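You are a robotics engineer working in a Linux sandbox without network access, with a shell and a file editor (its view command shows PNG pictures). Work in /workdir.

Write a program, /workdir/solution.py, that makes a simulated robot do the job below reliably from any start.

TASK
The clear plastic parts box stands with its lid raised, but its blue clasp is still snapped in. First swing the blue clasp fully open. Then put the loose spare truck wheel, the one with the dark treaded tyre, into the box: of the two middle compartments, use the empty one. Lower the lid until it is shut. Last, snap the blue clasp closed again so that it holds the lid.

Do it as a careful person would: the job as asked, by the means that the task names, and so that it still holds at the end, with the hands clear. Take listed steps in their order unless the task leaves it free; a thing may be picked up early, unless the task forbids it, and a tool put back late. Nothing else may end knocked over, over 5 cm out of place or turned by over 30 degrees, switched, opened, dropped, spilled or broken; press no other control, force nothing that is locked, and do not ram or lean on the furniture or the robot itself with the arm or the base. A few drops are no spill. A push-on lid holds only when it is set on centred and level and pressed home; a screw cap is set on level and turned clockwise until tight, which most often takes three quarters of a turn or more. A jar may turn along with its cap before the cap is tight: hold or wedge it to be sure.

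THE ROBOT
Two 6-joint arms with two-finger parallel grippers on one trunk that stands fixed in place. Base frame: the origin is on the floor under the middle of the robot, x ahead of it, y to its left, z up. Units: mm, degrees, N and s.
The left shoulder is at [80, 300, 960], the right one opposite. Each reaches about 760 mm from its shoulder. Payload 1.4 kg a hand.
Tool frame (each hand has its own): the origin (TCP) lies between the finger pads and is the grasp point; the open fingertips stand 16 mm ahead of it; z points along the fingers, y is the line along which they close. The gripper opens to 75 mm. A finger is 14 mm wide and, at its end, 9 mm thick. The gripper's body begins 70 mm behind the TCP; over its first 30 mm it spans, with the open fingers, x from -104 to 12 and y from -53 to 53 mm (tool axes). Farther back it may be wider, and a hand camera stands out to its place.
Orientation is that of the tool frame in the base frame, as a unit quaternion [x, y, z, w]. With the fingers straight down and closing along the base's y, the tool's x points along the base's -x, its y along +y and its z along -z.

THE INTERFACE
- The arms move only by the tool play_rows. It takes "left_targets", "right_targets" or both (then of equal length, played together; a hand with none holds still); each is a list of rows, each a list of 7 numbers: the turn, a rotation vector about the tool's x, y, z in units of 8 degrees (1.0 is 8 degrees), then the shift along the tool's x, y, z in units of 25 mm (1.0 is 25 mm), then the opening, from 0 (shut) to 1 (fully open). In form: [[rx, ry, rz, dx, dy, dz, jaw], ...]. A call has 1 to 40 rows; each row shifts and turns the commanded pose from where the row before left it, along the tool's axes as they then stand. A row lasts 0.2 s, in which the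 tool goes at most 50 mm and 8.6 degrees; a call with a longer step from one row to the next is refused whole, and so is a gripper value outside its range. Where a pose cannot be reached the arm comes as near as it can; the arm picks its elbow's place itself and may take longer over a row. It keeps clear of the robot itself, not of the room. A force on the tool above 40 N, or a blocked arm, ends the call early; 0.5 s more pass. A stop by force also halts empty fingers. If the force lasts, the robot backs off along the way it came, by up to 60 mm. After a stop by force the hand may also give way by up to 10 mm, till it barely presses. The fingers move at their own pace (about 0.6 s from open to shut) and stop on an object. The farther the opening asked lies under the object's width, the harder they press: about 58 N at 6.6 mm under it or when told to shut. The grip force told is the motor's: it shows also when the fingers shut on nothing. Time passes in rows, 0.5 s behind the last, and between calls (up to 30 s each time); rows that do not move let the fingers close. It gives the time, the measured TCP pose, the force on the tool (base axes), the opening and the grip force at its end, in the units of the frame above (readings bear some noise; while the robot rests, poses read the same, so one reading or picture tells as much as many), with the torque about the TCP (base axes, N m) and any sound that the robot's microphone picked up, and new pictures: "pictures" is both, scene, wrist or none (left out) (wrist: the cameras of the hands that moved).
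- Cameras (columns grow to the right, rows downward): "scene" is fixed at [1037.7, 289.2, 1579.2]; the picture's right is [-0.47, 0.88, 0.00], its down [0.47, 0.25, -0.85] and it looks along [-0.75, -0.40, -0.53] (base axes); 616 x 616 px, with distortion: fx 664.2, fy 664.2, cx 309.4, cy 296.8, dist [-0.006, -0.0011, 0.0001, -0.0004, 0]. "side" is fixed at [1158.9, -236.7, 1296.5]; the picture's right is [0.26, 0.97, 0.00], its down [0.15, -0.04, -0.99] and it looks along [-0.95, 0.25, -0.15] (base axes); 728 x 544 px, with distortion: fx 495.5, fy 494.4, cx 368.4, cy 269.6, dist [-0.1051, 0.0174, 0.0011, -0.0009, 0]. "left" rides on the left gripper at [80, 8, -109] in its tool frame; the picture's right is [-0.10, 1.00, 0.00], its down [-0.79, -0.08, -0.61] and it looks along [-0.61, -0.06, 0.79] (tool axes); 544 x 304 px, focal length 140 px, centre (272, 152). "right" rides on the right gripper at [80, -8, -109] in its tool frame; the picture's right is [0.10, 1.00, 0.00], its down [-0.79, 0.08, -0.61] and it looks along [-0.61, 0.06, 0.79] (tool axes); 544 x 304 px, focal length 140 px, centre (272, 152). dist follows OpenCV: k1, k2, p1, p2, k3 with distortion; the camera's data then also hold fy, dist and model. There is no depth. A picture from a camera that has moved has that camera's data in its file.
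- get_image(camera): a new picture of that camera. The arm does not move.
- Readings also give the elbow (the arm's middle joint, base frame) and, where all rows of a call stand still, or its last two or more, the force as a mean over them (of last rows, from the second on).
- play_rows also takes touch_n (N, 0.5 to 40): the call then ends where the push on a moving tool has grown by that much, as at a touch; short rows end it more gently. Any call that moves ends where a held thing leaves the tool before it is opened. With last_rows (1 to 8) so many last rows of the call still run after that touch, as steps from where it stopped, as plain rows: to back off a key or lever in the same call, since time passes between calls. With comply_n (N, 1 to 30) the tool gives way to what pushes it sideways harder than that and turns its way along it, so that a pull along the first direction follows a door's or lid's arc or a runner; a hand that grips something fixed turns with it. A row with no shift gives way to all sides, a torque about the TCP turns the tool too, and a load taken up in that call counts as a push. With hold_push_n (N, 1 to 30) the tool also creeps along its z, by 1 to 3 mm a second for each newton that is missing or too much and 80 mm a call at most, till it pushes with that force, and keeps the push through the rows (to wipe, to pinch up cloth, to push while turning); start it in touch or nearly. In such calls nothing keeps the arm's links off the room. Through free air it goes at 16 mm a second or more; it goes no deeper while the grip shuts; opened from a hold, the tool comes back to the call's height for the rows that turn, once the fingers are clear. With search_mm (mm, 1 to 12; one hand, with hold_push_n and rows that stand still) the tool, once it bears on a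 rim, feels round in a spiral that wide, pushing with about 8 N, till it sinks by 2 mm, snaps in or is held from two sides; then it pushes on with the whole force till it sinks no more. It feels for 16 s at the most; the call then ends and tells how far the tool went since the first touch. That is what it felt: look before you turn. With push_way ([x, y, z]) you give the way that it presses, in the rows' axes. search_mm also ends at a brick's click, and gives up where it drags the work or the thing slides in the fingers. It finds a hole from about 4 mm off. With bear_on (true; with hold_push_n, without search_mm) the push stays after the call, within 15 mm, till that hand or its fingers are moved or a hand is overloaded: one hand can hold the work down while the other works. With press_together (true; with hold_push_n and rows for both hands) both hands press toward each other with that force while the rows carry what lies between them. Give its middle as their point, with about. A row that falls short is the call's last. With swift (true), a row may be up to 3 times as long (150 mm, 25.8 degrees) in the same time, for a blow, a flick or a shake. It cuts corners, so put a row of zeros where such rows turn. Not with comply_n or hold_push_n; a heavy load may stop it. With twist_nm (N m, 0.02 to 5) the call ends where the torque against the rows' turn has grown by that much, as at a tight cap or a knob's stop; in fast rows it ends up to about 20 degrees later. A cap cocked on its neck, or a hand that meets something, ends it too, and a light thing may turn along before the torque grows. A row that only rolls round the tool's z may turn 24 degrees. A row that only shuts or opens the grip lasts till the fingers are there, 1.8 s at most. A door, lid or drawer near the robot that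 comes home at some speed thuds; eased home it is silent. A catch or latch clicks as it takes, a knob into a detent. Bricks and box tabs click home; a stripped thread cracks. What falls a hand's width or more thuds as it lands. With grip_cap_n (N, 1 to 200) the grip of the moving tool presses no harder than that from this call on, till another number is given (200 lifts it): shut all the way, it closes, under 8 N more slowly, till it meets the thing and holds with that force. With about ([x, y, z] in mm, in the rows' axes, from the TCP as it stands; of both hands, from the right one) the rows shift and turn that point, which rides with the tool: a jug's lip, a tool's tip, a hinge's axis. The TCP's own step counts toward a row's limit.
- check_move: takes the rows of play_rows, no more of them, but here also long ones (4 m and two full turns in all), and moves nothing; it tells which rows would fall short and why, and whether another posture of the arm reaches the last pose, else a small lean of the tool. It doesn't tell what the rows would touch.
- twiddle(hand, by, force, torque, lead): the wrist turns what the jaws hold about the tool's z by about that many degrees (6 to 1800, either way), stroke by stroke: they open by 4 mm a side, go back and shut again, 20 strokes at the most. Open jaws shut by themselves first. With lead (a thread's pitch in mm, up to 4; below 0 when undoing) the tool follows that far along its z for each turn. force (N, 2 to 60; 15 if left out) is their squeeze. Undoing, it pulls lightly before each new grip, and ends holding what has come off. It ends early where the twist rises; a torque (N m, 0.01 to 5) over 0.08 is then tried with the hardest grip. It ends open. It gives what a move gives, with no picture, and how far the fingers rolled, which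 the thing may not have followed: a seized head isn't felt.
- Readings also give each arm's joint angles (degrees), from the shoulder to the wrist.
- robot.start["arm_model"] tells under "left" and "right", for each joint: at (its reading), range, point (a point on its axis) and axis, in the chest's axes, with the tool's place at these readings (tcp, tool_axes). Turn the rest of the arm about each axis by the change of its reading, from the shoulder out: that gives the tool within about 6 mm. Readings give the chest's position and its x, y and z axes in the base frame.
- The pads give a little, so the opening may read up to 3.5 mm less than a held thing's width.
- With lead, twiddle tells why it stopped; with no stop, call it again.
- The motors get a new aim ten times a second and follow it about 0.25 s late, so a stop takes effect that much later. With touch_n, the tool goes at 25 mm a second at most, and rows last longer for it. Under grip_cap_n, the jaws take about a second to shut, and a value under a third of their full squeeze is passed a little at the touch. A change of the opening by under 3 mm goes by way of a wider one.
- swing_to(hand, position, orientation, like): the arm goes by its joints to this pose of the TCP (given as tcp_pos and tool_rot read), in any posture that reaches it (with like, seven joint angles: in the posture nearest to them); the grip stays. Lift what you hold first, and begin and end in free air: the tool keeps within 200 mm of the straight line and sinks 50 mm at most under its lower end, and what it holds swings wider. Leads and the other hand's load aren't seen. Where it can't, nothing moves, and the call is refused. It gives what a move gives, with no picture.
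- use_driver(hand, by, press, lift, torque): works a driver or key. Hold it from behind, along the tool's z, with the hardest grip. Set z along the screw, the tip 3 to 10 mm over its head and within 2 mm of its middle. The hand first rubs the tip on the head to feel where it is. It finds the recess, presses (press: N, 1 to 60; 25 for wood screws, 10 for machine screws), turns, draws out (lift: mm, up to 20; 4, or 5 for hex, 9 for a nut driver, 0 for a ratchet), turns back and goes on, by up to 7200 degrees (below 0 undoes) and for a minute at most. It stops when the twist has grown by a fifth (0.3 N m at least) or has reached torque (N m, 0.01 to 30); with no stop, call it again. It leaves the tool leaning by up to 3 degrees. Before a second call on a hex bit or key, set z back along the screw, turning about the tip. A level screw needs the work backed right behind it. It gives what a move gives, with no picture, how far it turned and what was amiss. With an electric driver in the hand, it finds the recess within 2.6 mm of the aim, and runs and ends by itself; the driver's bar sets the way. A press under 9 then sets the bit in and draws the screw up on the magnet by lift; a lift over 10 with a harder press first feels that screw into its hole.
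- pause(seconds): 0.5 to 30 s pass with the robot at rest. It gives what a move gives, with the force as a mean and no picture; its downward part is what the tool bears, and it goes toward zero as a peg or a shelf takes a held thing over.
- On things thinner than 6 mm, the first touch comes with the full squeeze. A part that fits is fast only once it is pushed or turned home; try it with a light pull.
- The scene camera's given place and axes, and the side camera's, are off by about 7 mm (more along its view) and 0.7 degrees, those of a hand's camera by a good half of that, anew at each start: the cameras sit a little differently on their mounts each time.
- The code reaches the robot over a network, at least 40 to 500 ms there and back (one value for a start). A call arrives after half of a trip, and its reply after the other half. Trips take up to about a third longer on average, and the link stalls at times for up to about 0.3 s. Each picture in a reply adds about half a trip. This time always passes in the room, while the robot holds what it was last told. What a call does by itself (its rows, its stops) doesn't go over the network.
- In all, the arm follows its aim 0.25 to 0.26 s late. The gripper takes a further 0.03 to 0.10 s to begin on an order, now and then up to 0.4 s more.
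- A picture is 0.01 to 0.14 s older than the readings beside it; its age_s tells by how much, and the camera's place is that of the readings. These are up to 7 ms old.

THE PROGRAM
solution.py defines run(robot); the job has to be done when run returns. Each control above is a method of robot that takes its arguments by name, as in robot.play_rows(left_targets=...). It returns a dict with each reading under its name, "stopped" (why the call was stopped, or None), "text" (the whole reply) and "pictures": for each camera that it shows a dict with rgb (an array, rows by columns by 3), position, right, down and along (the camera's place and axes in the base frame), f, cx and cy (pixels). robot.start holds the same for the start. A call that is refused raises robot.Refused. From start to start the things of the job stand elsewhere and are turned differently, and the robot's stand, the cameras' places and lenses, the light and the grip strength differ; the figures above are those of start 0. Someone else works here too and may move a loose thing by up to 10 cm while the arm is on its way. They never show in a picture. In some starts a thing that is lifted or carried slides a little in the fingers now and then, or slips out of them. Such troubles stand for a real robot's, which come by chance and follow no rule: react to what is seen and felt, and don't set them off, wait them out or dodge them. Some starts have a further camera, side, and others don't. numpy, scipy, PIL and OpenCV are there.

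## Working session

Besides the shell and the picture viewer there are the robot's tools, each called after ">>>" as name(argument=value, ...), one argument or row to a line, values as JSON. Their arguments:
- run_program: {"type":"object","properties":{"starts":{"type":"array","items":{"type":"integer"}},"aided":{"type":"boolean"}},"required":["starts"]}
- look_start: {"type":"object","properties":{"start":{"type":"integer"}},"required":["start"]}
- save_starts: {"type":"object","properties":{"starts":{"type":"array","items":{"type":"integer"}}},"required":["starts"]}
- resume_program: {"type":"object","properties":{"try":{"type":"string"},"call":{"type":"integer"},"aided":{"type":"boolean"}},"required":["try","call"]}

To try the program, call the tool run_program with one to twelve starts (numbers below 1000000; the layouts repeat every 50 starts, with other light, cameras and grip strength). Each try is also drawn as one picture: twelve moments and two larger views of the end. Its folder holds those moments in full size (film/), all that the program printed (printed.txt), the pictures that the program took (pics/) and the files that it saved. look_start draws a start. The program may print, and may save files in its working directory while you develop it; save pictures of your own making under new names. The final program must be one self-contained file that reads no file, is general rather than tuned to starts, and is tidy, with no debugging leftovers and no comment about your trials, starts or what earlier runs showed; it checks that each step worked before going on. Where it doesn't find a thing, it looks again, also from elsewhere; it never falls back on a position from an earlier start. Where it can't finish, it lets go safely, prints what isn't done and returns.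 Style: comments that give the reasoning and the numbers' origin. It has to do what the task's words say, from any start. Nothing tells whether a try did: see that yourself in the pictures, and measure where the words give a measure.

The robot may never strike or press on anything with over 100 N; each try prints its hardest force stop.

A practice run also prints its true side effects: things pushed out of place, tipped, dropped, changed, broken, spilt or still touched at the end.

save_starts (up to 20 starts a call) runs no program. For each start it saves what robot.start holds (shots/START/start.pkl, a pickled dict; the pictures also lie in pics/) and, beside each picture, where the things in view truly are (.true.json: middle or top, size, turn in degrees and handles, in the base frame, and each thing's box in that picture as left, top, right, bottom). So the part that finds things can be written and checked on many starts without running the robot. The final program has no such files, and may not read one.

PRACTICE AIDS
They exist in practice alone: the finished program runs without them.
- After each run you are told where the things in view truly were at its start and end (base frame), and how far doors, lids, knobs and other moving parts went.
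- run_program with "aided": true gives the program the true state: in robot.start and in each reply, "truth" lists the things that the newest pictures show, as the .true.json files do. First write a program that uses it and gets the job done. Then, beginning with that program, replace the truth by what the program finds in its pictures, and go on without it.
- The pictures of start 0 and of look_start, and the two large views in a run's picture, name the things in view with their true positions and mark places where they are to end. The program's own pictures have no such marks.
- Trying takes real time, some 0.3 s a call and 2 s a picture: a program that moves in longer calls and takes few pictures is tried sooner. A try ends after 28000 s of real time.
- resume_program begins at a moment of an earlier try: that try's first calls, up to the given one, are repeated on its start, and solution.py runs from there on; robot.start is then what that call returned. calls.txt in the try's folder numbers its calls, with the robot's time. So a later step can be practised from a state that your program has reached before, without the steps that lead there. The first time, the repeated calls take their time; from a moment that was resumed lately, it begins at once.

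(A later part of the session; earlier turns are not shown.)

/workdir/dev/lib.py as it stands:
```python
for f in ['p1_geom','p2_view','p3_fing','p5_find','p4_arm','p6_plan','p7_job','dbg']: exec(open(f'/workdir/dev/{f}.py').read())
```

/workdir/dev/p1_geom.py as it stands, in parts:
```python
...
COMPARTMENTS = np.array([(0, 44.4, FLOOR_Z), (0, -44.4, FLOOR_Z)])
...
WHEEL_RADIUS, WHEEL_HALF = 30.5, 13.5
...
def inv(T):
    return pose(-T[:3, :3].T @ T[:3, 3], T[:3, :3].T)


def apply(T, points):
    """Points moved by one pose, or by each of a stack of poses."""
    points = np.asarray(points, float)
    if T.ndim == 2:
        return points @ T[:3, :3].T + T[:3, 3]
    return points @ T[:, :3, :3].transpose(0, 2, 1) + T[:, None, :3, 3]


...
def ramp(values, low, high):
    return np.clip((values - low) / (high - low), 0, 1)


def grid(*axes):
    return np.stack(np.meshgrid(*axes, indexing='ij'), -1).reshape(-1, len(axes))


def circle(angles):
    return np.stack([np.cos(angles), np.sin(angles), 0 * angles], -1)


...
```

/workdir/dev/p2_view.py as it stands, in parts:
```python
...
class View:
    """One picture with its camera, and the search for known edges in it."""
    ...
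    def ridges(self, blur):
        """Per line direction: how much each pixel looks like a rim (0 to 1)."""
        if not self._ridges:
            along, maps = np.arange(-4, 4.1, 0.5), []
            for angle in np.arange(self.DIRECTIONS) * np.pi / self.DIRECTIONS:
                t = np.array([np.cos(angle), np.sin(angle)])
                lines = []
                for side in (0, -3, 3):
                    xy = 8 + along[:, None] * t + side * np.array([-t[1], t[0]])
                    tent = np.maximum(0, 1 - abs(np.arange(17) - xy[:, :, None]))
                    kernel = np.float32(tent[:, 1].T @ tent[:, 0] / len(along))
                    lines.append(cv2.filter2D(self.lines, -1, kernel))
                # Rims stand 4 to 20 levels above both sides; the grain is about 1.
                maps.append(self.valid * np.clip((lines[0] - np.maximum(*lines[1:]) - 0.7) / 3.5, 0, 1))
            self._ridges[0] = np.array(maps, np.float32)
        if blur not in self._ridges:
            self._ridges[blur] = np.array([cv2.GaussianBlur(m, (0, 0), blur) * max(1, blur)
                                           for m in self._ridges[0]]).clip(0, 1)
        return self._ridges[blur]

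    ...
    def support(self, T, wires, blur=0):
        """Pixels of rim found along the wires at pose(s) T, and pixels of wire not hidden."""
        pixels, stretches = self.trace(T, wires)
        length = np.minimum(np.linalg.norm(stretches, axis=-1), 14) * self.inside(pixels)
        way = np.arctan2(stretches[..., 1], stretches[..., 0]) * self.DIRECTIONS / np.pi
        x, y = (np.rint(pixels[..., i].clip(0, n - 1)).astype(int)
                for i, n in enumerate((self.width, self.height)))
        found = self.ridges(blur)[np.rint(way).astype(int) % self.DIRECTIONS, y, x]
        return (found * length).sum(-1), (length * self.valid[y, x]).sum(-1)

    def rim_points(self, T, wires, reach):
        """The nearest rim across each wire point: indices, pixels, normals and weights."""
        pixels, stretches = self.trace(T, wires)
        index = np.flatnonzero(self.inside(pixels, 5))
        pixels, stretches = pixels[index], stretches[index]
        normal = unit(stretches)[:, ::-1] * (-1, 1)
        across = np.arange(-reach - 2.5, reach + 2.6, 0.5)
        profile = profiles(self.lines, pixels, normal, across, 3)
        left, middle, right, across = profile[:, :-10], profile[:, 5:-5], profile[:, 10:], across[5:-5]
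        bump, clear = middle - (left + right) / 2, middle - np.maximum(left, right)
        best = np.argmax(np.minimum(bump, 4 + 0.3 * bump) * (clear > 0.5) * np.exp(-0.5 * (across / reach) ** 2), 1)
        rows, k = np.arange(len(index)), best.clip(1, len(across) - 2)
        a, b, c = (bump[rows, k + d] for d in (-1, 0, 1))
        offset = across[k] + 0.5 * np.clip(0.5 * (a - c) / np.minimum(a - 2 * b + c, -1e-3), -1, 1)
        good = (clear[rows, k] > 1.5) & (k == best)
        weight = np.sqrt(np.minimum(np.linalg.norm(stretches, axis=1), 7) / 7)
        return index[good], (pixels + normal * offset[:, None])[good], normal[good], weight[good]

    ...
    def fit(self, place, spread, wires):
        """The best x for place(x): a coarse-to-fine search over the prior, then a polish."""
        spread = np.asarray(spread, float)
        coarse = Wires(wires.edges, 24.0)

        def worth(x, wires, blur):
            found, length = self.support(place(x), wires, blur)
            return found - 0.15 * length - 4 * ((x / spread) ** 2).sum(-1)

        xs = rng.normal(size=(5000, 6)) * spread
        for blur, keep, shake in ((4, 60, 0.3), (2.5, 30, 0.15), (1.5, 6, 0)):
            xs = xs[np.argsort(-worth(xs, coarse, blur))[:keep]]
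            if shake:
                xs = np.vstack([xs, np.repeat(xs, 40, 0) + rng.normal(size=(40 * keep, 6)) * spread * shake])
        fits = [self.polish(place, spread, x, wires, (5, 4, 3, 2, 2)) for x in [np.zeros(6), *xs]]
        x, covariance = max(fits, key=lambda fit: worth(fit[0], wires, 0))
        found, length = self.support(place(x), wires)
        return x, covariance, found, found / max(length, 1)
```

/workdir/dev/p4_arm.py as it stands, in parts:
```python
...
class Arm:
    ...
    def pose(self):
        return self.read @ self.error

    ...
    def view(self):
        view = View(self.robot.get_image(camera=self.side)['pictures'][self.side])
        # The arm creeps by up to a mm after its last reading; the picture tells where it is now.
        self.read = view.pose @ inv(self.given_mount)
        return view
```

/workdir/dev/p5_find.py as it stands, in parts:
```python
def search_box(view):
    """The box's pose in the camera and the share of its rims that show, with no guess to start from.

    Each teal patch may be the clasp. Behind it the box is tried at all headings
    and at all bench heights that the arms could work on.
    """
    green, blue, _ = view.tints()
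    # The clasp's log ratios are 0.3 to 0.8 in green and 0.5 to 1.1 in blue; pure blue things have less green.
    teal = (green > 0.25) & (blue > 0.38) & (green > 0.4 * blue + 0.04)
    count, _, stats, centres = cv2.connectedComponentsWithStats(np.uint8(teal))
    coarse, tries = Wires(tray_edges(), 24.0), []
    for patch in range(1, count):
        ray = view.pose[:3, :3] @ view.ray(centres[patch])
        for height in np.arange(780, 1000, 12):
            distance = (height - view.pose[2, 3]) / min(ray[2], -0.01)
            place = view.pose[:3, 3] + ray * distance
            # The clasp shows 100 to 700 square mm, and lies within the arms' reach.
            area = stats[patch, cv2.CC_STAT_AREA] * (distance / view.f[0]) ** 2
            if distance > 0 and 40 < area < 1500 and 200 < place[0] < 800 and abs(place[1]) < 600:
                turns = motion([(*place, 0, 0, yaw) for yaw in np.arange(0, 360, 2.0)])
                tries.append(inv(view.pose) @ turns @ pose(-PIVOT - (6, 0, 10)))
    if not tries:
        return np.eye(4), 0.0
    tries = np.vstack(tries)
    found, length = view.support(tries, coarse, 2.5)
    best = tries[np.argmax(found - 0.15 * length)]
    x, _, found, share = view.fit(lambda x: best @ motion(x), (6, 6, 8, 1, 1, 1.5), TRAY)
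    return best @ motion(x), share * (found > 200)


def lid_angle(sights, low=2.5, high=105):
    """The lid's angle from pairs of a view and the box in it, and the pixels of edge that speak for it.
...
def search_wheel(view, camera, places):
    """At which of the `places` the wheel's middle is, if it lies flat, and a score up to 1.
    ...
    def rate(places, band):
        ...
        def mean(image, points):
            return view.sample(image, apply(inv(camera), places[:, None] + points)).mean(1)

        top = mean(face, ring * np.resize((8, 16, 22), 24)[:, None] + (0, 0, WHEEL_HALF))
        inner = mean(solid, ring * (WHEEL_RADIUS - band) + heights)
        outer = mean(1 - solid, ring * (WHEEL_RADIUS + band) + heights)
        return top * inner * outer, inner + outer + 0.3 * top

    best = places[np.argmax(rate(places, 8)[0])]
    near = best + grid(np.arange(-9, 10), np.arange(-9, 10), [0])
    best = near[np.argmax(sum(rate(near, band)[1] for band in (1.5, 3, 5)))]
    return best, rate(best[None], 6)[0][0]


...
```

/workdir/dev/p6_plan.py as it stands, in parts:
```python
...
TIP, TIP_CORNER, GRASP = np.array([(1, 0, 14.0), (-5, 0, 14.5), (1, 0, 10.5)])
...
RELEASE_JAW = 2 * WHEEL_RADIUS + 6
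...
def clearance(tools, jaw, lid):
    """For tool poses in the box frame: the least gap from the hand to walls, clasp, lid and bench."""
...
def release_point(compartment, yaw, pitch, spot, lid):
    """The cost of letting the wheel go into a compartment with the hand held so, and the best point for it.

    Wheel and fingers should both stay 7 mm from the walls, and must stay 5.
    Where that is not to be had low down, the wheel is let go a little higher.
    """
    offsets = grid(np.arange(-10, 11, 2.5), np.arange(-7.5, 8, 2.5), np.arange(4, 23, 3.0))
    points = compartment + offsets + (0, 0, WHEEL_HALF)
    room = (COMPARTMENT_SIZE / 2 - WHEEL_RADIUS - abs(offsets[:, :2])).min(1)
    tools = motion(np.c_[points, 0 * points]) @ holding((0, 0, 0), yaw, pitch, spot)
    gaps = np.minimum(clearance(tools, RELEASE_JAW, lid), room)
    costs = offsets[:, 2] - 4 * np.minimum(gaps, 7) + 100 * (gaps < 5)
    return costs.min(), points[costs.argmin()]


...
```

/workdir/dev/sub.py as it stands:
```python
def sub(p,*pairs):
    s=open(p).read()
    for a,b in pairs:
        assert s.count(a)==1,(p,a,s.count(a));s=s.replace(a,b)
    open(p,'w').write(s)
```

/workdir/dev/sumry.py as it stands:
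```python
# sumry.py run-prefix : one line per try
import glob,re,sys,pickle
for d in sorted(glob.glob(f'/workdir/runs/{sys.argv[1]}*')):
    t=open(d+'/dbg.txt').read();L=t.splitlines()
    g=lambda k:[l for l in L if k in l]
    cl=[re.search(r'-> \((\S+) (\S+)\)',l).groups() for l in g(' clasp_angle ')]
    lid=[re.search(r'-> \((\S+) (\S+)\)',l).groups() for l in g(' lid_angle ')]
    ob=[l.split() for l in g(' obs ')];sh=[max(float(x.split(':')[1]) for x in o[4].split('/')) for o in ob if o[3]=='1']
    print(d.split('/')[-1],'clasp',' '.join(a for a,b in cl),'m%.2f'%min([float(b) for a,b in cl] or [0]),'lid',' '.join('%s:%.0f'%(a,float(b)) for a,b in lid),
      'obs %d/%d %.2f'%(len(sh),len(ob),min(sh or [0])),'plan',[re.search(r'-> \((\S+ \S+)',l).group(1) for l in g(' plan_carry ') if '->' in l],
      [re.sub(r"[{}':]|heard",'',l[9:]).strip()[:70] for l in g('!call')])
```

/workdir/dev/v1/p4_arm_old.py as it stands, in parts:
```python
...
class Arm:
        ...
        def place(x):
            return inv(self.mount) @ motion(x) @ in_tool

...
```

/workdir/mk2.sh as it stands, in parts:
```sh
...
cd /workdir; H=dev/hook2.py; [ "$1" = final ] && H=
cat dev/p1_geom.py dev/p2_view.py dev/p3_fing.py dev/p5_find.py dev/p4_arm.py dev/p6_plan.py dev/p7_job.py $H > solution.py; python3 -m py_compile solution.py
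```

```bash
cd /workdir && cat > tmp/mem.py <<'E'
import pickle,tracemalloc,resource,time
exec(open('dev/lib.py').read())
print('base rss',resource.getrusage(0).ru_maxrss/1e3)
tracemalloc.start()
def pk(n):
    c,p=tracemalloc.get_traced_memory();print(n,'now %.0f peak %.0f'%(c/1e6,p/1e6),'t %.1f'%time.process_time());tracemalloc.reset_peak()
st=pickle.load(open('shots/24/start.pkl','rb'))
pk('load')
S=[]
for n in ('scene','side'):
    if n not in st['pictures']: continue
    v=View(st['pictures'][n]);pk('view')
    b,s=search_box(v);pk('search_box');S.append((v,b))
print(lid_angle(S));pk('lid')
box=S[0][0].pose@S[0][1]
bench = grid(np.arange(330, 850, 6), np.arange(-450, 600, 6), [box[2, 3] + WHEEL_HALF])
print(search_wheel(S[0][0],inv(box)@S[0][0].pose,apply(inv(box),bench)));pk('wheel')
print(release_point(COMPARTMENTS[0],-60,30,GRASP,85));pk('release')
print('rss',resource.getrusage(0).ru_maxrss/1e3)
E
python3 tmp/mem.py; python3 dev/sumry.py 015 2>&1 | cut -c1-330
```

```text
base rss 95.428
load now 3 peak 3 t 1.3
view now 10 peak 12 t 1.5
search_box now 83 peak 120 t 11.7
view now 89 peak 92 t 11.7
search_box now 165 peak 203 t 19.9
(np.float64(85.5), np.float64(373.90744728308147))
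lid now 203 peak 223 t 22.7
(array([247.9, -78.9,  17.1]), np.float32(0.82066923))
wheel now 203 peak 269 t 24.2
(np.float64(-17.480901746914014), array([ 5. , 39.4, 21. ]))
release now 203 peak 210 t 24.2
rss 377.052
015_start108 clasp 0 34 66 68 68 36 0 m0.89 lid 85:385 85:385 85:116 27:37 17:20 16.5:19 17:25 obs 19/19 0.55 plan ['L 45', 'L 45'] ['95  thud', '136  click']
015_start110 clasp 0 34 66 66 64 44 0 m0.88 lid 85:372 85:396 85:72 28.5:31 17.5:17 17:18 17.5:21 obs 24/24 0.58 plan ['L 25', 'L 30', 'R 40', 'R 40'] ['121  thud', '168  click']
015_start111 clasp 0 38 66 66 66 42 0 m0.90 lid 85:257 85:268 85:92 26.5:27 16.5:13 16.5:31 17:21 obs 26/26 0.56 plan ['L 45', 'L 45', 'L 40', 'R 35', 'R 35'] ['122  thud', '159  click']
015_start113 clasp 0 36 66 66 64 44 0 m0.84 lid 85:341 85:358 83.5:63 27.5:30 17.5:9 16.5:12 17:16 obs 17/19 0.51 plan ['L 40', 'L 40'] ['140  click']
015_start116 clasp 0 34 66 68 68 44 0 m0.89 lid 86:223 86:242 86:107 26.5:31 18:17 16.5:22 17:18 obs 19/19 0.54 plan ['R 40', 'R 40'] ['96  thud', '146  click']
015_start118 clasp 0 34 68 66 64 44 0 m0.85 lid 85:295 85:298 84.5:99 26.5:33 17.5:19 17:20 17:17 obs 21/21 0.54 plan ['L 40', 'L 40', 'L 40'] ['97  thud', '138  click']
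015_start119 clasp 0 36 66 64 62 46 0 m0.77 lid 85:186 85:193 85:135 27:20 18:21 17:17 17.5:17 obs 19/19 0.54 plan ['L 40', 'L 40'] ['91  thud', '135  click']
015_start120 clasp 0 m0.92 lid  obs 2/2 0.73 plan [] []
015_start122 clasp 0 m0.89 lid  obs 3/3 0.69 plan [] []
015_start123 clasp 0 36 68 68 68 36 0 m0.92 lid 85.5:316 85.5:312 84:56 24:22 17.5:26 16:8 17.5:25 obs 21/21 0.54 plan ['R 35', 'R 35', 'R 35'] ['94  thud', '131  click']
015_start124 clasp 0 34 70 m0.93 lid  obs 3/3 0.75 plan [] []
015_start126 clasp 0 36 70 68 68 40 0 m0.92 lid 85:154 85:161 83.5:63 26:34 17.5:30 17:33 17.5:34 obs 26/26 0.58 plan ['R 45', 'L 25', 'L 25', 'R 35', 'R 35'] ['134  thud', '174  click']
```

```bash
cd /workdir && for s in 113 118 123 111 126; do echo == $s; grep -v '^  File\|^    \|Traceback' runs/015_start$s/dbg.txt | grep -v "clasp_angle\|swing_clasp\|search_box" | sed -n '/find_wheel/,/lower_lid/p' | cut -c1-150; done
```

```text
== 113
48 find_wheel () -> [ 245.2 -284.    13.5] 
48 plan_carry ([ 245.2 -284.    13.5]) -> (L 40 -110 -123 [-5.  39.4 27. ]) 
50 obs l 1 521:0.64/521:0.64/521:0.64 n0.5 d [0.7 0.2 0.5] at [186.  28. 114.] 
50 plan_carry ([ 245.2 -284.    13.5]) -> (L 40 -110 -123 [-5.  39.4 27. ]) 
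52 obs l 0 0:0.00/0:0.00 n0.0 d [0. 0. 0.] at [ 244. -278.   93.] 
52 search_wheel (. . .) -> ([ 245.2 -271.    13.5] 0.846) 
52 fit_wheel d [-0.4  0.8  1.7 -0.9  0.3] 0.88
52 wheel_near (L . [ 245.2 -284.    13.5]) -> [ 244.8 -270.3   15.2] 
54 obs l 0 0:0.00/0:0.00 n0.0 d [0. 0. 0.] at [ 246. -265.   54.] 
54 search_wheel (. . .) -> ([ 240.8 -272.3   13.5] 0.742) 
54 fit_wheel d [ 1.1  2.9  2.3  0.  -0.3] 0.98
54 wheel_near (L . [ 244.8 -270.3   15.2]) -> [ 241.9 -269.3   15.8] 
59 grip (L 0 35 6) -> None w 59.5
62 obs l 1 986:0.77/986:0.77/986:0.77 n0.8 d [ 0.4 -2.8 -3.3] at [ 1. 44. 81.] 
62 fit_wheel d [-7.1 -0.9  0.7 -0.7  4.2] 0.58
68 grip (L 67) -> None w 66.6
70 carry (L [ 241.9 -269.3   15.8] -110 40 -123 [-5.  39.4 27. ]) -> None 
71 obs l 1 1065:0.74/1065:0.74 n1.2 d [ 2.9 -1.6 -0.8] at [ 3. 42. 80.] 
71 search_wheel (. . .) -> ([-3.  35.4 17. ] 0.805) 
71 fit_wheel d [-0.1  1.2  0.8 -0.3  1.2] 0.69
71 wheel_near (L . [-5.  39.4 27. ]) -> [-3.1 36.6 17.8] 
71 stow_wheel () -> None 
74 obs r 1 535:0.64/534:0.64/535:0.64 n1.1 d [-2.4  8.9 -5.9] at [ -4. 201. 164.] 
74 lid_angle (((. .) (. .) (. .) (. .))) -> (85 358) 
76 lid_angle (((. .)) 75 95) -> (83.5 62.9) 
79 grip (R 28) -> None w 28.2
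81 obs r 1 646:0.88/647:0.88 n1.0 d [ 4.6  3.2 -2.9] at [ 49.  80. 212.] 
83 obs r 1 730:0.87/730:0.87 n0.5 d [-0.   0.   0.2] at [101.  79. 104.] 
87 obs r 1 775:0.88/773:0.88 n1.6 d [-1.3  2.6 -0.2] at [110.  81.  70.] 
105 obs r 1 783:0.67/783:0.67/790:0.67 n0.9 d [-1.3  0.4 -4.4] at [ 68. 127. 108.] 
105 lid_angle (((. .))) -> (27.5 29.7) 
105 lower_lid () -> None 
== 118
46 find_wheel () -> [ 281.1 -108.3   13.5] 
46 plan_carry ([ 281.1 -108.3   13.5]) -> (L 40 -128 -132 [-7.5 39.4 27. ]) 
48 obs l 1 486:0.62/486:0.62/486:0.62 n0.7 d [1.5 0.6 0.2] at [189.  29. 111.] 
48 plan_carry ([ 281.1 -108.3   13.5]) -> (L 40 -128 -132 [-7.5 39.4 27. ]) 
50 obs l 1 819:0.74/822:0.74 n1.4 d [-2.4  1.1  0.8] at [ 281. -101.   95.] 
50 search_wheel (. . .) -> ([ 297.1 -105.3   13.5] 0.914) 
50 fit_wheel d [-0.1  0.5  1.6 -1.1  0. ] 0.77
50 wheel_near (L . [ 281.1 -108.3   13.5]) -> [ 297.  -104.8   15.1] 
50 plan_carry ([ 297.  -104.8   15.1]) -> (L 40 -127 -132 [-7.5 39.4 27. ]) 
52 obs l 1 710:0.66/709:0.65 n0.6 d [ 0.6 -0.4  0.1] at [300. -99.  87.] 
52 search_wheel (. . .) -> ([ 298.  -106.8   13.5] 0.961) 
52 fit_wheel d [-0.1  2.   2.3  0.4 -0.1] 0.94
52 wheel_near (L . [ 297.  -104.8   15.1]) -> [ 298.  -104.8   15.8] 
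54 obs l 1 688:0.66/692:0.66 n1.4 d [-0.4  0.6 -0.7] at [300. -99.  66.] 
54 search_wheel (. . .) -> ([ 298.  -103.8   13.5] 0.959) 
54 fit_wheel d [-1.7 -1.1  0.1  0.3 -0.3] 0.98
54 wheel_near (L . [ 298.  -104.8   15.8]) -> [ 296.3 -104.9   13.6] 
59 grip (L 0 35 6) -> None w 59.8
62 obs l 1 1036:0.87/1033:0.86/1033:0.86 n1.5 d [ 1.7 -5.9 -3.1] at [-0. 38. 83.] 
62 fit_wheel d [-0.2  0.2  0.3  0.2  3.5] 0.69
70 grip (L 67) -> None w 66.5
72 carry (L [ 296.3 -104.9   13.6] -127 40 -132 [-7.5 39.4 27. ]) -> None 
73 obs l 1 1120:0.82/1127:0.82 n0.8 d [ 0.5  0.5 -0.8] at [-2. 44. 84.] 
73 search_wheel (. . .) -> ([ 0.5 42.4 17. ] 0.855) 
73 fit_wheel d [0.4 1.2 0.5 0.1 1. ] 0.67
73 wheel_near (L . [-7.5 39.4 27. ]) -> [ 0.9 43.6 17.5] 
73 stow_wheel () -> None 
76 obs r 1 506:0.60/503:0.60/507:0.61 n1.2 d [ 5.3 10.3 -3.8] at [  5. 202. 168.] 
76 lid_angle (((. .) (. .) (. .) (. .))) -> (85 298) 
78 lid_angle (((. .)) 75 95) -> (84.5 98.8) 
81 grip (R 28) -> None w 27.5
83 obs r 1 673:0.92/673:0.92 n0.7 d [ 2.   1.7 -0.9] at [ 47.  79. 210.] 
85 obs r 1 741:0.89/741:0.89 n0.6 d [ 0.7 -0.1 -1.6] at [102.  78. 104.] 
90 obs r 1 778:0.90/778:0.90 n0.3 d [ 0.2 -0.3 -0.6] at [112.  80.  68.] 
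   !call 97 {'heard': 'thud'}
102 obs r 1 794:0.66/793:0.66/793:0.66 n0.9 d [-2.   0.9 -4. ] at [ 68. 127. 106.] 
102 lid_angle (((. .))) -> (26.5 32.9) 
102 lower_lid () -> None 
== 123
45 find_wheel () -> [ 230.5 -106.7   13.5] 
45 plan_carry ([ 230.5 -106.7   13.5]) -> (R 35 -75 -132 [-5.  39.4 24. ]) 
47 obs r 1 463:0.54/464:0.54/464:0.54 n1.4 d [ 6.1  1.5 -0.4] at [  6. 192. 170.] 
47 plan_carry ([ 230.5 -106.7   13.5]) -> (R 35 -75.6 -132 [-7.5 39.4 24. ]) 
49 obs r 1 224:0.94/224:0.94 n1.5 d [ 9.7  4.1 -4.6] at [238. -96.  91.] 
49 search_wheel (. . .) -> ([249.5 -92.7  13.5] 0.985) 
49 fit_wheel d [-0.3 -1.8  0.2 -0.3 -0.6] 1.00
49 wheel_near (R . [ 230.5 -106.7   13.5]) -> [249.2 -94.5  13.7] 
49 plan_carry ([249.2 -94.5  13.7]) -> (R 35 -73.2 -132 [-7.5 39.4 24. ]) 
51 obs r 1 222:1.00/222:1.00 n0.7 d [ 0.1 -0.2 -0.4] at [247. -93.  88.] 
51 search_wheel (. . .) -> ([249.2 -93.5  13.5] 0.966) 
51 fit_wheel d [-0.  -1.1  0.4 -0.3  0.1] 1.00
51 wheel_near (R . [249.2 -94.5  13.7]) -> [249.2 -94.6  13.9] 
53 obs r 1 238:0.90/232:0.87 n0.8 d [ 1.1  0.2 -0.5] at [248. -90.  57.] 
53 search_wheel (. . .) -> ([249.2 -92.6  13.5] 0.992) 
53 fit_wheel d [ 0.2 -2.6 -0.1  0.4 -0.3] 1.00
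53 wheel_near (R . [249.2 -94.6  13.9]) -> [249.4 -95.2  13.4] 
59 grip (R 0 35 6) -> None w 59.7
62 obs r 1 1058:0.80/1055:0.80/1058:0.80 n2.1 d [0.5 5.3 3.5] at [-3. 46. 85.] 
62 fit_wheel d [ 1.  -0.2 -1.6 -0.9  1.5] 0.62
68 grip (R 67) -> None w 66.9
70 carry (R [249.4 -95.2  13.4] -73.2 35 -132 [-7.5 39.4 24. ]) -> None 
71 obs r 1 1160:0.79/1160:0.79 n0.6 d [-0.7 -0.3 -0.4] at [-3. 45. 84.] 
71 search_wheel (. . .) -> ([-5.5 39.4 17. ] 0.811) 
71 fit_wheel d [-1.1  0.   0.9 -2.2  0.4] 0.60
71 wheel_near (R . [-7.5 39.4 24. ]) -> [-6.6 39.4 17.9] 
71 stow_wheel () -> None 
73 obs r 1 490:0.56/492:0.56/491:0.56 n0.9 d [-0.2 -3.   0.2] at [ -2. 185. 171.] 
73 lid_angle (((. .) (. .) (. .) (. .))) -> (85.5 312) 
75 lid_angle (((. .)) 75.5 95.5) -> (84 56.5) 
78 grip (R 28) -> None w 27.8
80 obs r 1 603:0.83/603:0.83 n1.0 d [3.4 3.9 0.9] at [ 50.  82. 209.] 
82 obs r 1 691:0.83/691:0.83 n0.6 d [-0.1 -0.7  0.5] at [102.  78. 106.] 
85 obs r 1 714:0.82/714:0.82 n0.2 d [0.  0.  0.3] at [111.  81.  70.] 
   !call 94 {'heard': 'thud'}
99 obs r 1 720:0.61/720:0.61/720:0.61 n1.4 d [-1.2 -1.2 -5.1] at [ 69. 126. 102.] 
99 lid_angle (((. .))) -> (24 22.3) 
99 lower_lid () -> None 
== 111
47 find_wheel () -> [ 137.  -224.9   13.5] 
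47 plan_carry ([ 137.  -224.9   13.5]) -> (L 45 -144 -153 [200.  -85.   15.5]) 
49 obs l 1 484:0.61/484:0.61/484:0.61 n0.6 d [1.  0.9 0. ] at [190.  31. 111.] 
49 plan_carry ([ 137.  -224.9   13.5]) -> (L 45 -144 -153 [200.  -85.   15.5]) 
51 obs l 1 676:0.76/672:0.75 n1.3 d [1.7 0.4 3.5] at [ 143. -218.   98.] 
51 search_wheel (. . .) -> ([ 162.  -207.9   13.5] 0.769) 
51 fit_wheel d [ 2.2  1.8  2.2 -0.3  0.9] 0.81
51 wheel_near (L . [ 137.  -224.9   13.5]) -> [ 164.1 -206.1   15.7] 
51 plan_carry ([ 164.1 -206.1   15.7]) -> (L 40 -144 -152 [200.  -85.   15.5]) 
53 obs l 1 741:0.76/743:0.76 n2.2 d [ 0.2 -0.  -2.1] at [ 168. -202.   79.] 
53 search_wheel (. . .) -> ([ 163.1 -205.1   13.5] 0.958) 
53 fit_wheel d [-0.7  0.2  0.7  0.5  0. ] 1.00
53 wheel_near (L . [ 164.1 -206.1   15.7]) -> [ 162.4 -204.9   14.2] 
55 obs l 1 662:0.69/638:0.67 n1.1 d [ 0.9 -1.5  0.1] at [ 168. -202.   56.] 
55 search_wheel (. . .) -> ([ 163.4 -204.9   13.5] 0.935) 
55 fit_wheel d [-1.5 -0.7 -0.2  1.  -0.2] 1.00
55 wheel_near (L . [ 162.4 -204.9   14.2]) -> [ 161.9 -205.6   13.3] 
61 grip (L 0 35 6) -> None w 59.2
64 obs l 1 612:0.66/614:0.66 n0.7 d [-0.4 -0.8 -0.2] at [207. -84.  76.] 
64 fit_wheel d [ 1.7  0.2 -1.4  1.7  1.1] 0.73
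73 grip (L 67) -> None w 67.7
75 carry (L [ 161.9 -205.6   13.3] -144 40 -152 [200.  -85.   15.5]) -> None 
76 obs l 1 603:0.66/603:0.66 n0.7 d [-0.6  1.8 -0.1] at [207. -80.  80.] 
76 search_wheel (. . .) -> ([201.  -82.   13.5] 0.943) 
76 fit_wheel d [-0.7 -0.9  0.4  0.1  0.2] 0.98
76 wheel_near (L . [200.  -85.   15.5]) -> [200.3 -82.9  13.9] 
76 plan_carry ([200.3 -82.9  13.9]) -> (R 35 -97.6 -122 [-5.  39.4 24. ]) 
79 obs r 1 482:0.57/481:0.57/482:0.57 n1.5 d [3.5 3.7 0.4] at [  2. 194. 170.] 
79 plan_carry ([200.3 -82.9  13.9]) -> (R 35 -97.6 -122 [-5.  39.4 24. ]) 
81 obs r 1 715:0.80/715:0.80 n0.6 d [ 1.9  1.3 -1. ] at [202. -76.  93.] 
81 search_wheel (. . .) -> ([200.3 -80.9  13.5] 0.902) 
81 fit_wheel d [-0.8 -0.7  0.9 -0.4 -0.4] 0.92
81 wheel_near (R . [200.3 -82.9  13.9]) -> [199.5 -81.6  14.4] 
83 obs r 1 751:0.85/751:0.85 n0.8 d [ 1.2  0.4 -0.5] at [202. -75.  62.] 
83 search_wheel (. . .) -> ([200.5 -79.6  13.5] 0.909) 
83 fit_wheel d [-1.  -2.   0.5 -0.1  0.1] 0.94
83 wheel_near (R . [199.5 -81.6  14.4]) -> [199.5 -81.5  14. ] 
90 grip (R 0 35 6) -> None w 59.4
93 obs r 1 1095:0.81/1095:0.81/1095:0.81 n0.8 d [-1.4  1.4  0.6] at [-3. 46. 80.] 
93 fit_wheel d [0.4 0.8 0.4 0.1 2.8] 0.71
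99 grip (R 67) -> None w 66.9
101 carry (R [199.5 -81.5  14. ] -97.6 35 -122 [-5.  39.4 24. ]) -> None 
102 obs r 1 1202:0.79/1202:0.79 n0.4 d [-1.4  0.5 -0.1] at [-4. 46. 82.] 
102 search_wheel (. . .) -> ([-6.  36.4 17. ] 0.798) 
102 fit_wheel d [-0.3  0.7 -0.4  0.2  1.1] 0.48
102 wheel_near (R . [-5.  39.4 24. ]) -> [-6.3 37.1 16.6] 
102 stow_wheel () -> None 
104 obs r 1 516:0.59/515:0.59/520:0.59 n1.2 d [ 2.1 -2.5  1.5] at [  0. 185. 172.] 
104 lid_angle (((. .) (. .) (. .) (. .))) -> (85 268) 
106 lid_angle (((. .)) 75 95) -> (85 91.9) 
109 grip (R 28) -> None w 27.8
111 obs r 1 625:0.87/625:0.87 n0.8 d [4.3 1.9 0.7] at [ 48.  77. 211.] 
113 obs r 1 694:0.85/694:0.85 n0.4 d [-0.3  0.1 -0. ] at [101.  77. 104.] 
116 obs r 1 739:0.86/739:0.86 n0.3 d [-0.5 -0.3 -0.4] at [110.  80.  70.] 
   !call 122 {'heard': 'thud'}
127 obs r 1 717:0.64/717:0.64/735:0.65 n1.1 d [-1.  -0.7 -4.9] at [ 69. 126. 103.] 
127 lid_angle (((. .))) -> (26.5 26.7) 
127 lower_lid () -> None 
== 126
50 find_wheel () -> [ 282.7 -141.4   13.5] 
50 plan_carry ([ 282.7 -141.4   13.5]) -> (R 45 -76.7 -124 [-5.  39.4 30. ]) 
52 obs r 1 490:0.62/491:0.62/491:0.62 n1.5 d [ 0.5 14.4 -6.1] at [ -1. 206. 165.] 
54 obs r 1 530:0.63/528:0.63/527:0.63 n0.7 d [0.7 1.  0.2] at [  2. 195. 170.] 
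54 plan_carry ([ 282.7 -141.4   13.5]) -> (L 25 -142 -153 [200.  -85.   15.5]) 
57 obs l 1 534:0.72/534:0.72/534:0.72 n0.5 d [ 0.7 -1.6  0.1] at [189.  27. 111.] 
57 plan_carry ([ 282.7 -141.4   13.5]) -> (L 25 -142 -153 [200.  -85.   15.5]) 
59 obs l 1 675:0.69/679:0.69 n1.9 d [-3.4  0.6  1.7] at [ 281. -136.   99.] 
59 search_wheel (. . .) -> ([ 282.7 -135.4   13.5] 0.903) 
59 fit_wheel d [ 1.   0.7  3.  -0.4  0.4] 1.00
59 wheel_near (L . [ 282.7 -141.4   13.5]) -> [ 283.7 -134.6   16.5] 
61 obs l 1 680:0.69/677:0.68 n1.5 d [ 0.8 -1.2 -1.6] at [ 287. -133.   62.] 
61 search_wheel (. . .) -> ([ 283.7 -134.6   13.5] 0.856) 
61 fit_wheel d [-0.4  0.2  1.6 -0.2  0.1] 1.00
61 wheel_near (L . [ 283.7 -134.6   16.5]) -> [ 283.3 -134.4   15.1] 
67 grip (L 0 35 6) -> None w 59.3
70 obs l 1 667:0.88/666:0.88 n0.7 d [ 0.8 -0.9  0.4] at [204. -84.  88.] 
70 fit_wheel d [1.4 0.4 2.6 0.6 1.4] 0.79
78 grip (L 67) -> None w 66.5
80 carry (L [ 283.3 -134.4   15.1] -142 25 -153 [200.  -85.   15.5]) -> None 
81 obs l 1 701:0.86/702:0.86 n1.0 d [-0.1  1.9 -0.6] at [203. -82.  91.] 
81 search_wheel (. . .) -> ([200.  -84.   13.5] 0.929) 
81 fit_wheel d [-0.1 -0.7  1.9  0.   0.5] 1.00
81 wheel_near (L . [200.  -85.   15.5]) -> [199.9 -84.7  15.4] 
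81 plan_carry ([199.9 -84.7  15.4]) -> (R 35 -84 -124 [-5.  39.4 24. ]) 
84 obs r 1 517:0.61/520:0.61/520:0.61 n0.5 d [-1.  -0.5  0. ] at [ -1. 191. 171.] 
84 plan_carry ([199.9 -84.7  15.4]) -> (R 35 -83.9 -124 [-5.  39.4 24. ]) 
86 obs r 1 625:0.98/625:0.98 n1.3 d [ 6.7  4.9 -1.3] at [205. -74.  94.] 
86 search_wheel (. . .) -> ([198.9 -83.7  13.5] 0.882) 
86 fit_wheel d [-0.6  1.   1.7 -0.8  0.4] 0.98
86 wheel_near (R . [199.9 -84.7  15.4]) -> [198.4 -82.7  15.2] 
88 obs r 1 574:0.91/574:0.91 n1.3 d [ 2.6  0.4 -0.2] at [203. -77.  70.] 
88 search_wheel (. . .) -> ([198.4 -83.7  13.5] 0.862) 
88 fit_wheel d [-0.2  1.   1.4  0.2  0.2] 0.98
88 wheel_near (R . [198.4 -82.7  15.2]) -> [198.2 -82.6  14.9] 
96 grip (R 0 35 6) -> None w 59.5
99 obs r 1 1147:0.84/1147:0.84/1147:0.84 n1.3 d [-4.7  0.6  0.2] at [-2. 46. 80.] 
99 fit_wheel d [-2.1 -0.7 -1.3 -0.3  5.3] 0.56
107 grip (R 67) -> None w 66.6
109 carry (R [198.2 -82.6  14.9] -83.9 35 -124 [-5.  39.4 24. ]) -> None 
110 obs r 1 1251:0.84/1251:0.84 n0.9 d [ 2.1 -1.2 -0.1] at [ 1. 46. 83.] 
110 search_wheel (. . .) -> ([-3.  36.4 17. ] 0.757) 
110 fit_wheel d [0.6 1.9 1.5 0.6 0.1] 0.79
110 wheel_near (R . [-5.  39.4 24. ]) -> [-2.4 38.3 18.5] 
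110 stow_wheel () -> None 
112 obs r 1 532:0.62/533:0.62/533:0.62 n0.8 d [ 0.6 -1.2  1.5] at [ -1. 188. 174.] 
112 lid_angle (((. .) (. .) (. .) (. .))) -> (85 161) 
114 lid_angle (((. .)) 75 95) -> (83.5 63.2) 
117 grip (R 28) -> None w 27.7
119 obs r 1 658:0.89/658:0.89 n0.5 d [ 1.2  1.1 -0.3] at [ 46.  78. 209.] 
121 obs r 1 723:0.89/724:0.89 n0.4 d [0.2 0.1 0.3] at [103.  78. 106.] 
126 obs r 1 777:0.89/777:0.89 n1.4 d [-1.   2.8 -0.5] at [111.  81.  70.] 
   !call 134 {'heard': 'thud'}
138 obs r 1 740:0.65/741:0.65/741:0.65 n1.2 d [-1.1 -0.7 -5.5] at [ 70. 126. 105.] 
138 lid_angle (((. .))) -> (26 34.5) 
138 lower_lid () -> None 
```

```bash
cd /workdir && python3 - <<'E'
exec(open('dev/sub.py').read())
sub('dev/p2_view.py',
 ('''how much each pixel looks like a rim (0 to 1)."""''','''how much each pixel looks like a rim (0 to 255)."""'''),
 ('''                maps.append(self.valid * np.clip((lines[0] - np.maximum(*lines[1:]) - 0.7) / 3.5, 0, 1))
            self._ridges[0] = np.array(maps, np.float32)''',
  '''                maps.append(np.uint8(255 * self.valid * ramp(lines[0] - np.maximum(*lines[1:]), 0.7, 4.2)))
            self._ridges[0] = np.array(maps)'''),
 ('''            self._ridges[blur] = np.array([cv2.GaussianBlur(m, (0, 0), blur) * max(1, blur)
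                                           for m in self._ridges[0]]).clip(0, 1)''',
  '''            self._ridges[blur] = np.array([cv2.convertScaleAbs(cv2.GaussianBlur(np.float32(m), (0, 0), blur), alpha=blur)
                                           for m in self._ridges[0]])'''),
 ("return (found * length).sum(-1), (length","return (found * length).sum(-1) / 255, (length"),
 ("xs = xs[np.argsort(-worth(xs, coarse, blur))[:keep]]","xs = xs[np.argsort(-batched(lambda x: worth(x, coarse, blur), xs))[:keep]]"),
)
sub('dev/p1_geom.py',
 ('''def circle(angles):''','''def batched(rate, items):
    """rate(items), 500 at a time to keep the arrays small."""
    return np.concatenate([rate(items[first:first + 500]) for first in range(0, len(items), 500)])


def circle(angles):'''))
sub('dev/p5_find.py',
 ('''    found, length = view.support(tries, coarse, 2.5)
    best = tries[np.argmax(found - 0.15 * length)]''','''    best = tries[np.argmax(batched(lambda poses: view.worth(poses, coarse, 2.5), tries))]'''),
 ("best = places[np.argmax(rate(places, 8)[0])]","best = places[np.argmax(batched(lambda some: rate(some, 8)[0], places))]"))
sub('dev/p2_view.py',
 ('''    def rim_points(self''','''    def worth(self, T, wires, blur):
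        """The support for pose(s) T beyond that of chance lines, which cover up to 15% of any wire."""
        found, length = self.support(T, wires, blur)
        return found - 0.15 * length

    def rim_points(self'''),
 ('''            found, length = self.support(place(x), wires, blur)
            return found - 0.15 * length - 4 * ((x / spread) ** 2).sum(-1)''','''            return self.worth(place(x), wires, blur) - 4 * ((x / spread) ** 2).sum(-1)'''))
sub('dev/p6_plan.py',
 ("gaps = np.minimum(clearance(tools, RELEASE_JAW, lid), room)","gaps = np.minimum(clearance(tools, RELEASE_JAW, lid), room)"))
E
python3 tmp/mem.py; ./mk2.sh
```

```text
base rss 95.24
load now 3 peak 3 t 0.9
view now 10 peak 12 t 1.1
search_box now 28 peak 41 t 4.5
view now 35 peak 38 t 4.5
search_box now 54 peak 67 t 7.9
(np.float64(85.5), np.float64(375.52276702822695))
lid now 63 peak 69 t 7.9
(array([247.8, -78.9,  17.1]), np.float32(0.82027483))
wheel now 63 peak 78 t 8.4
(np.float64(-17.480901746914014), array([ 5. , 39.4, 21. ]))
release now 63 peak 70 t 8.4
rss 180.148
```

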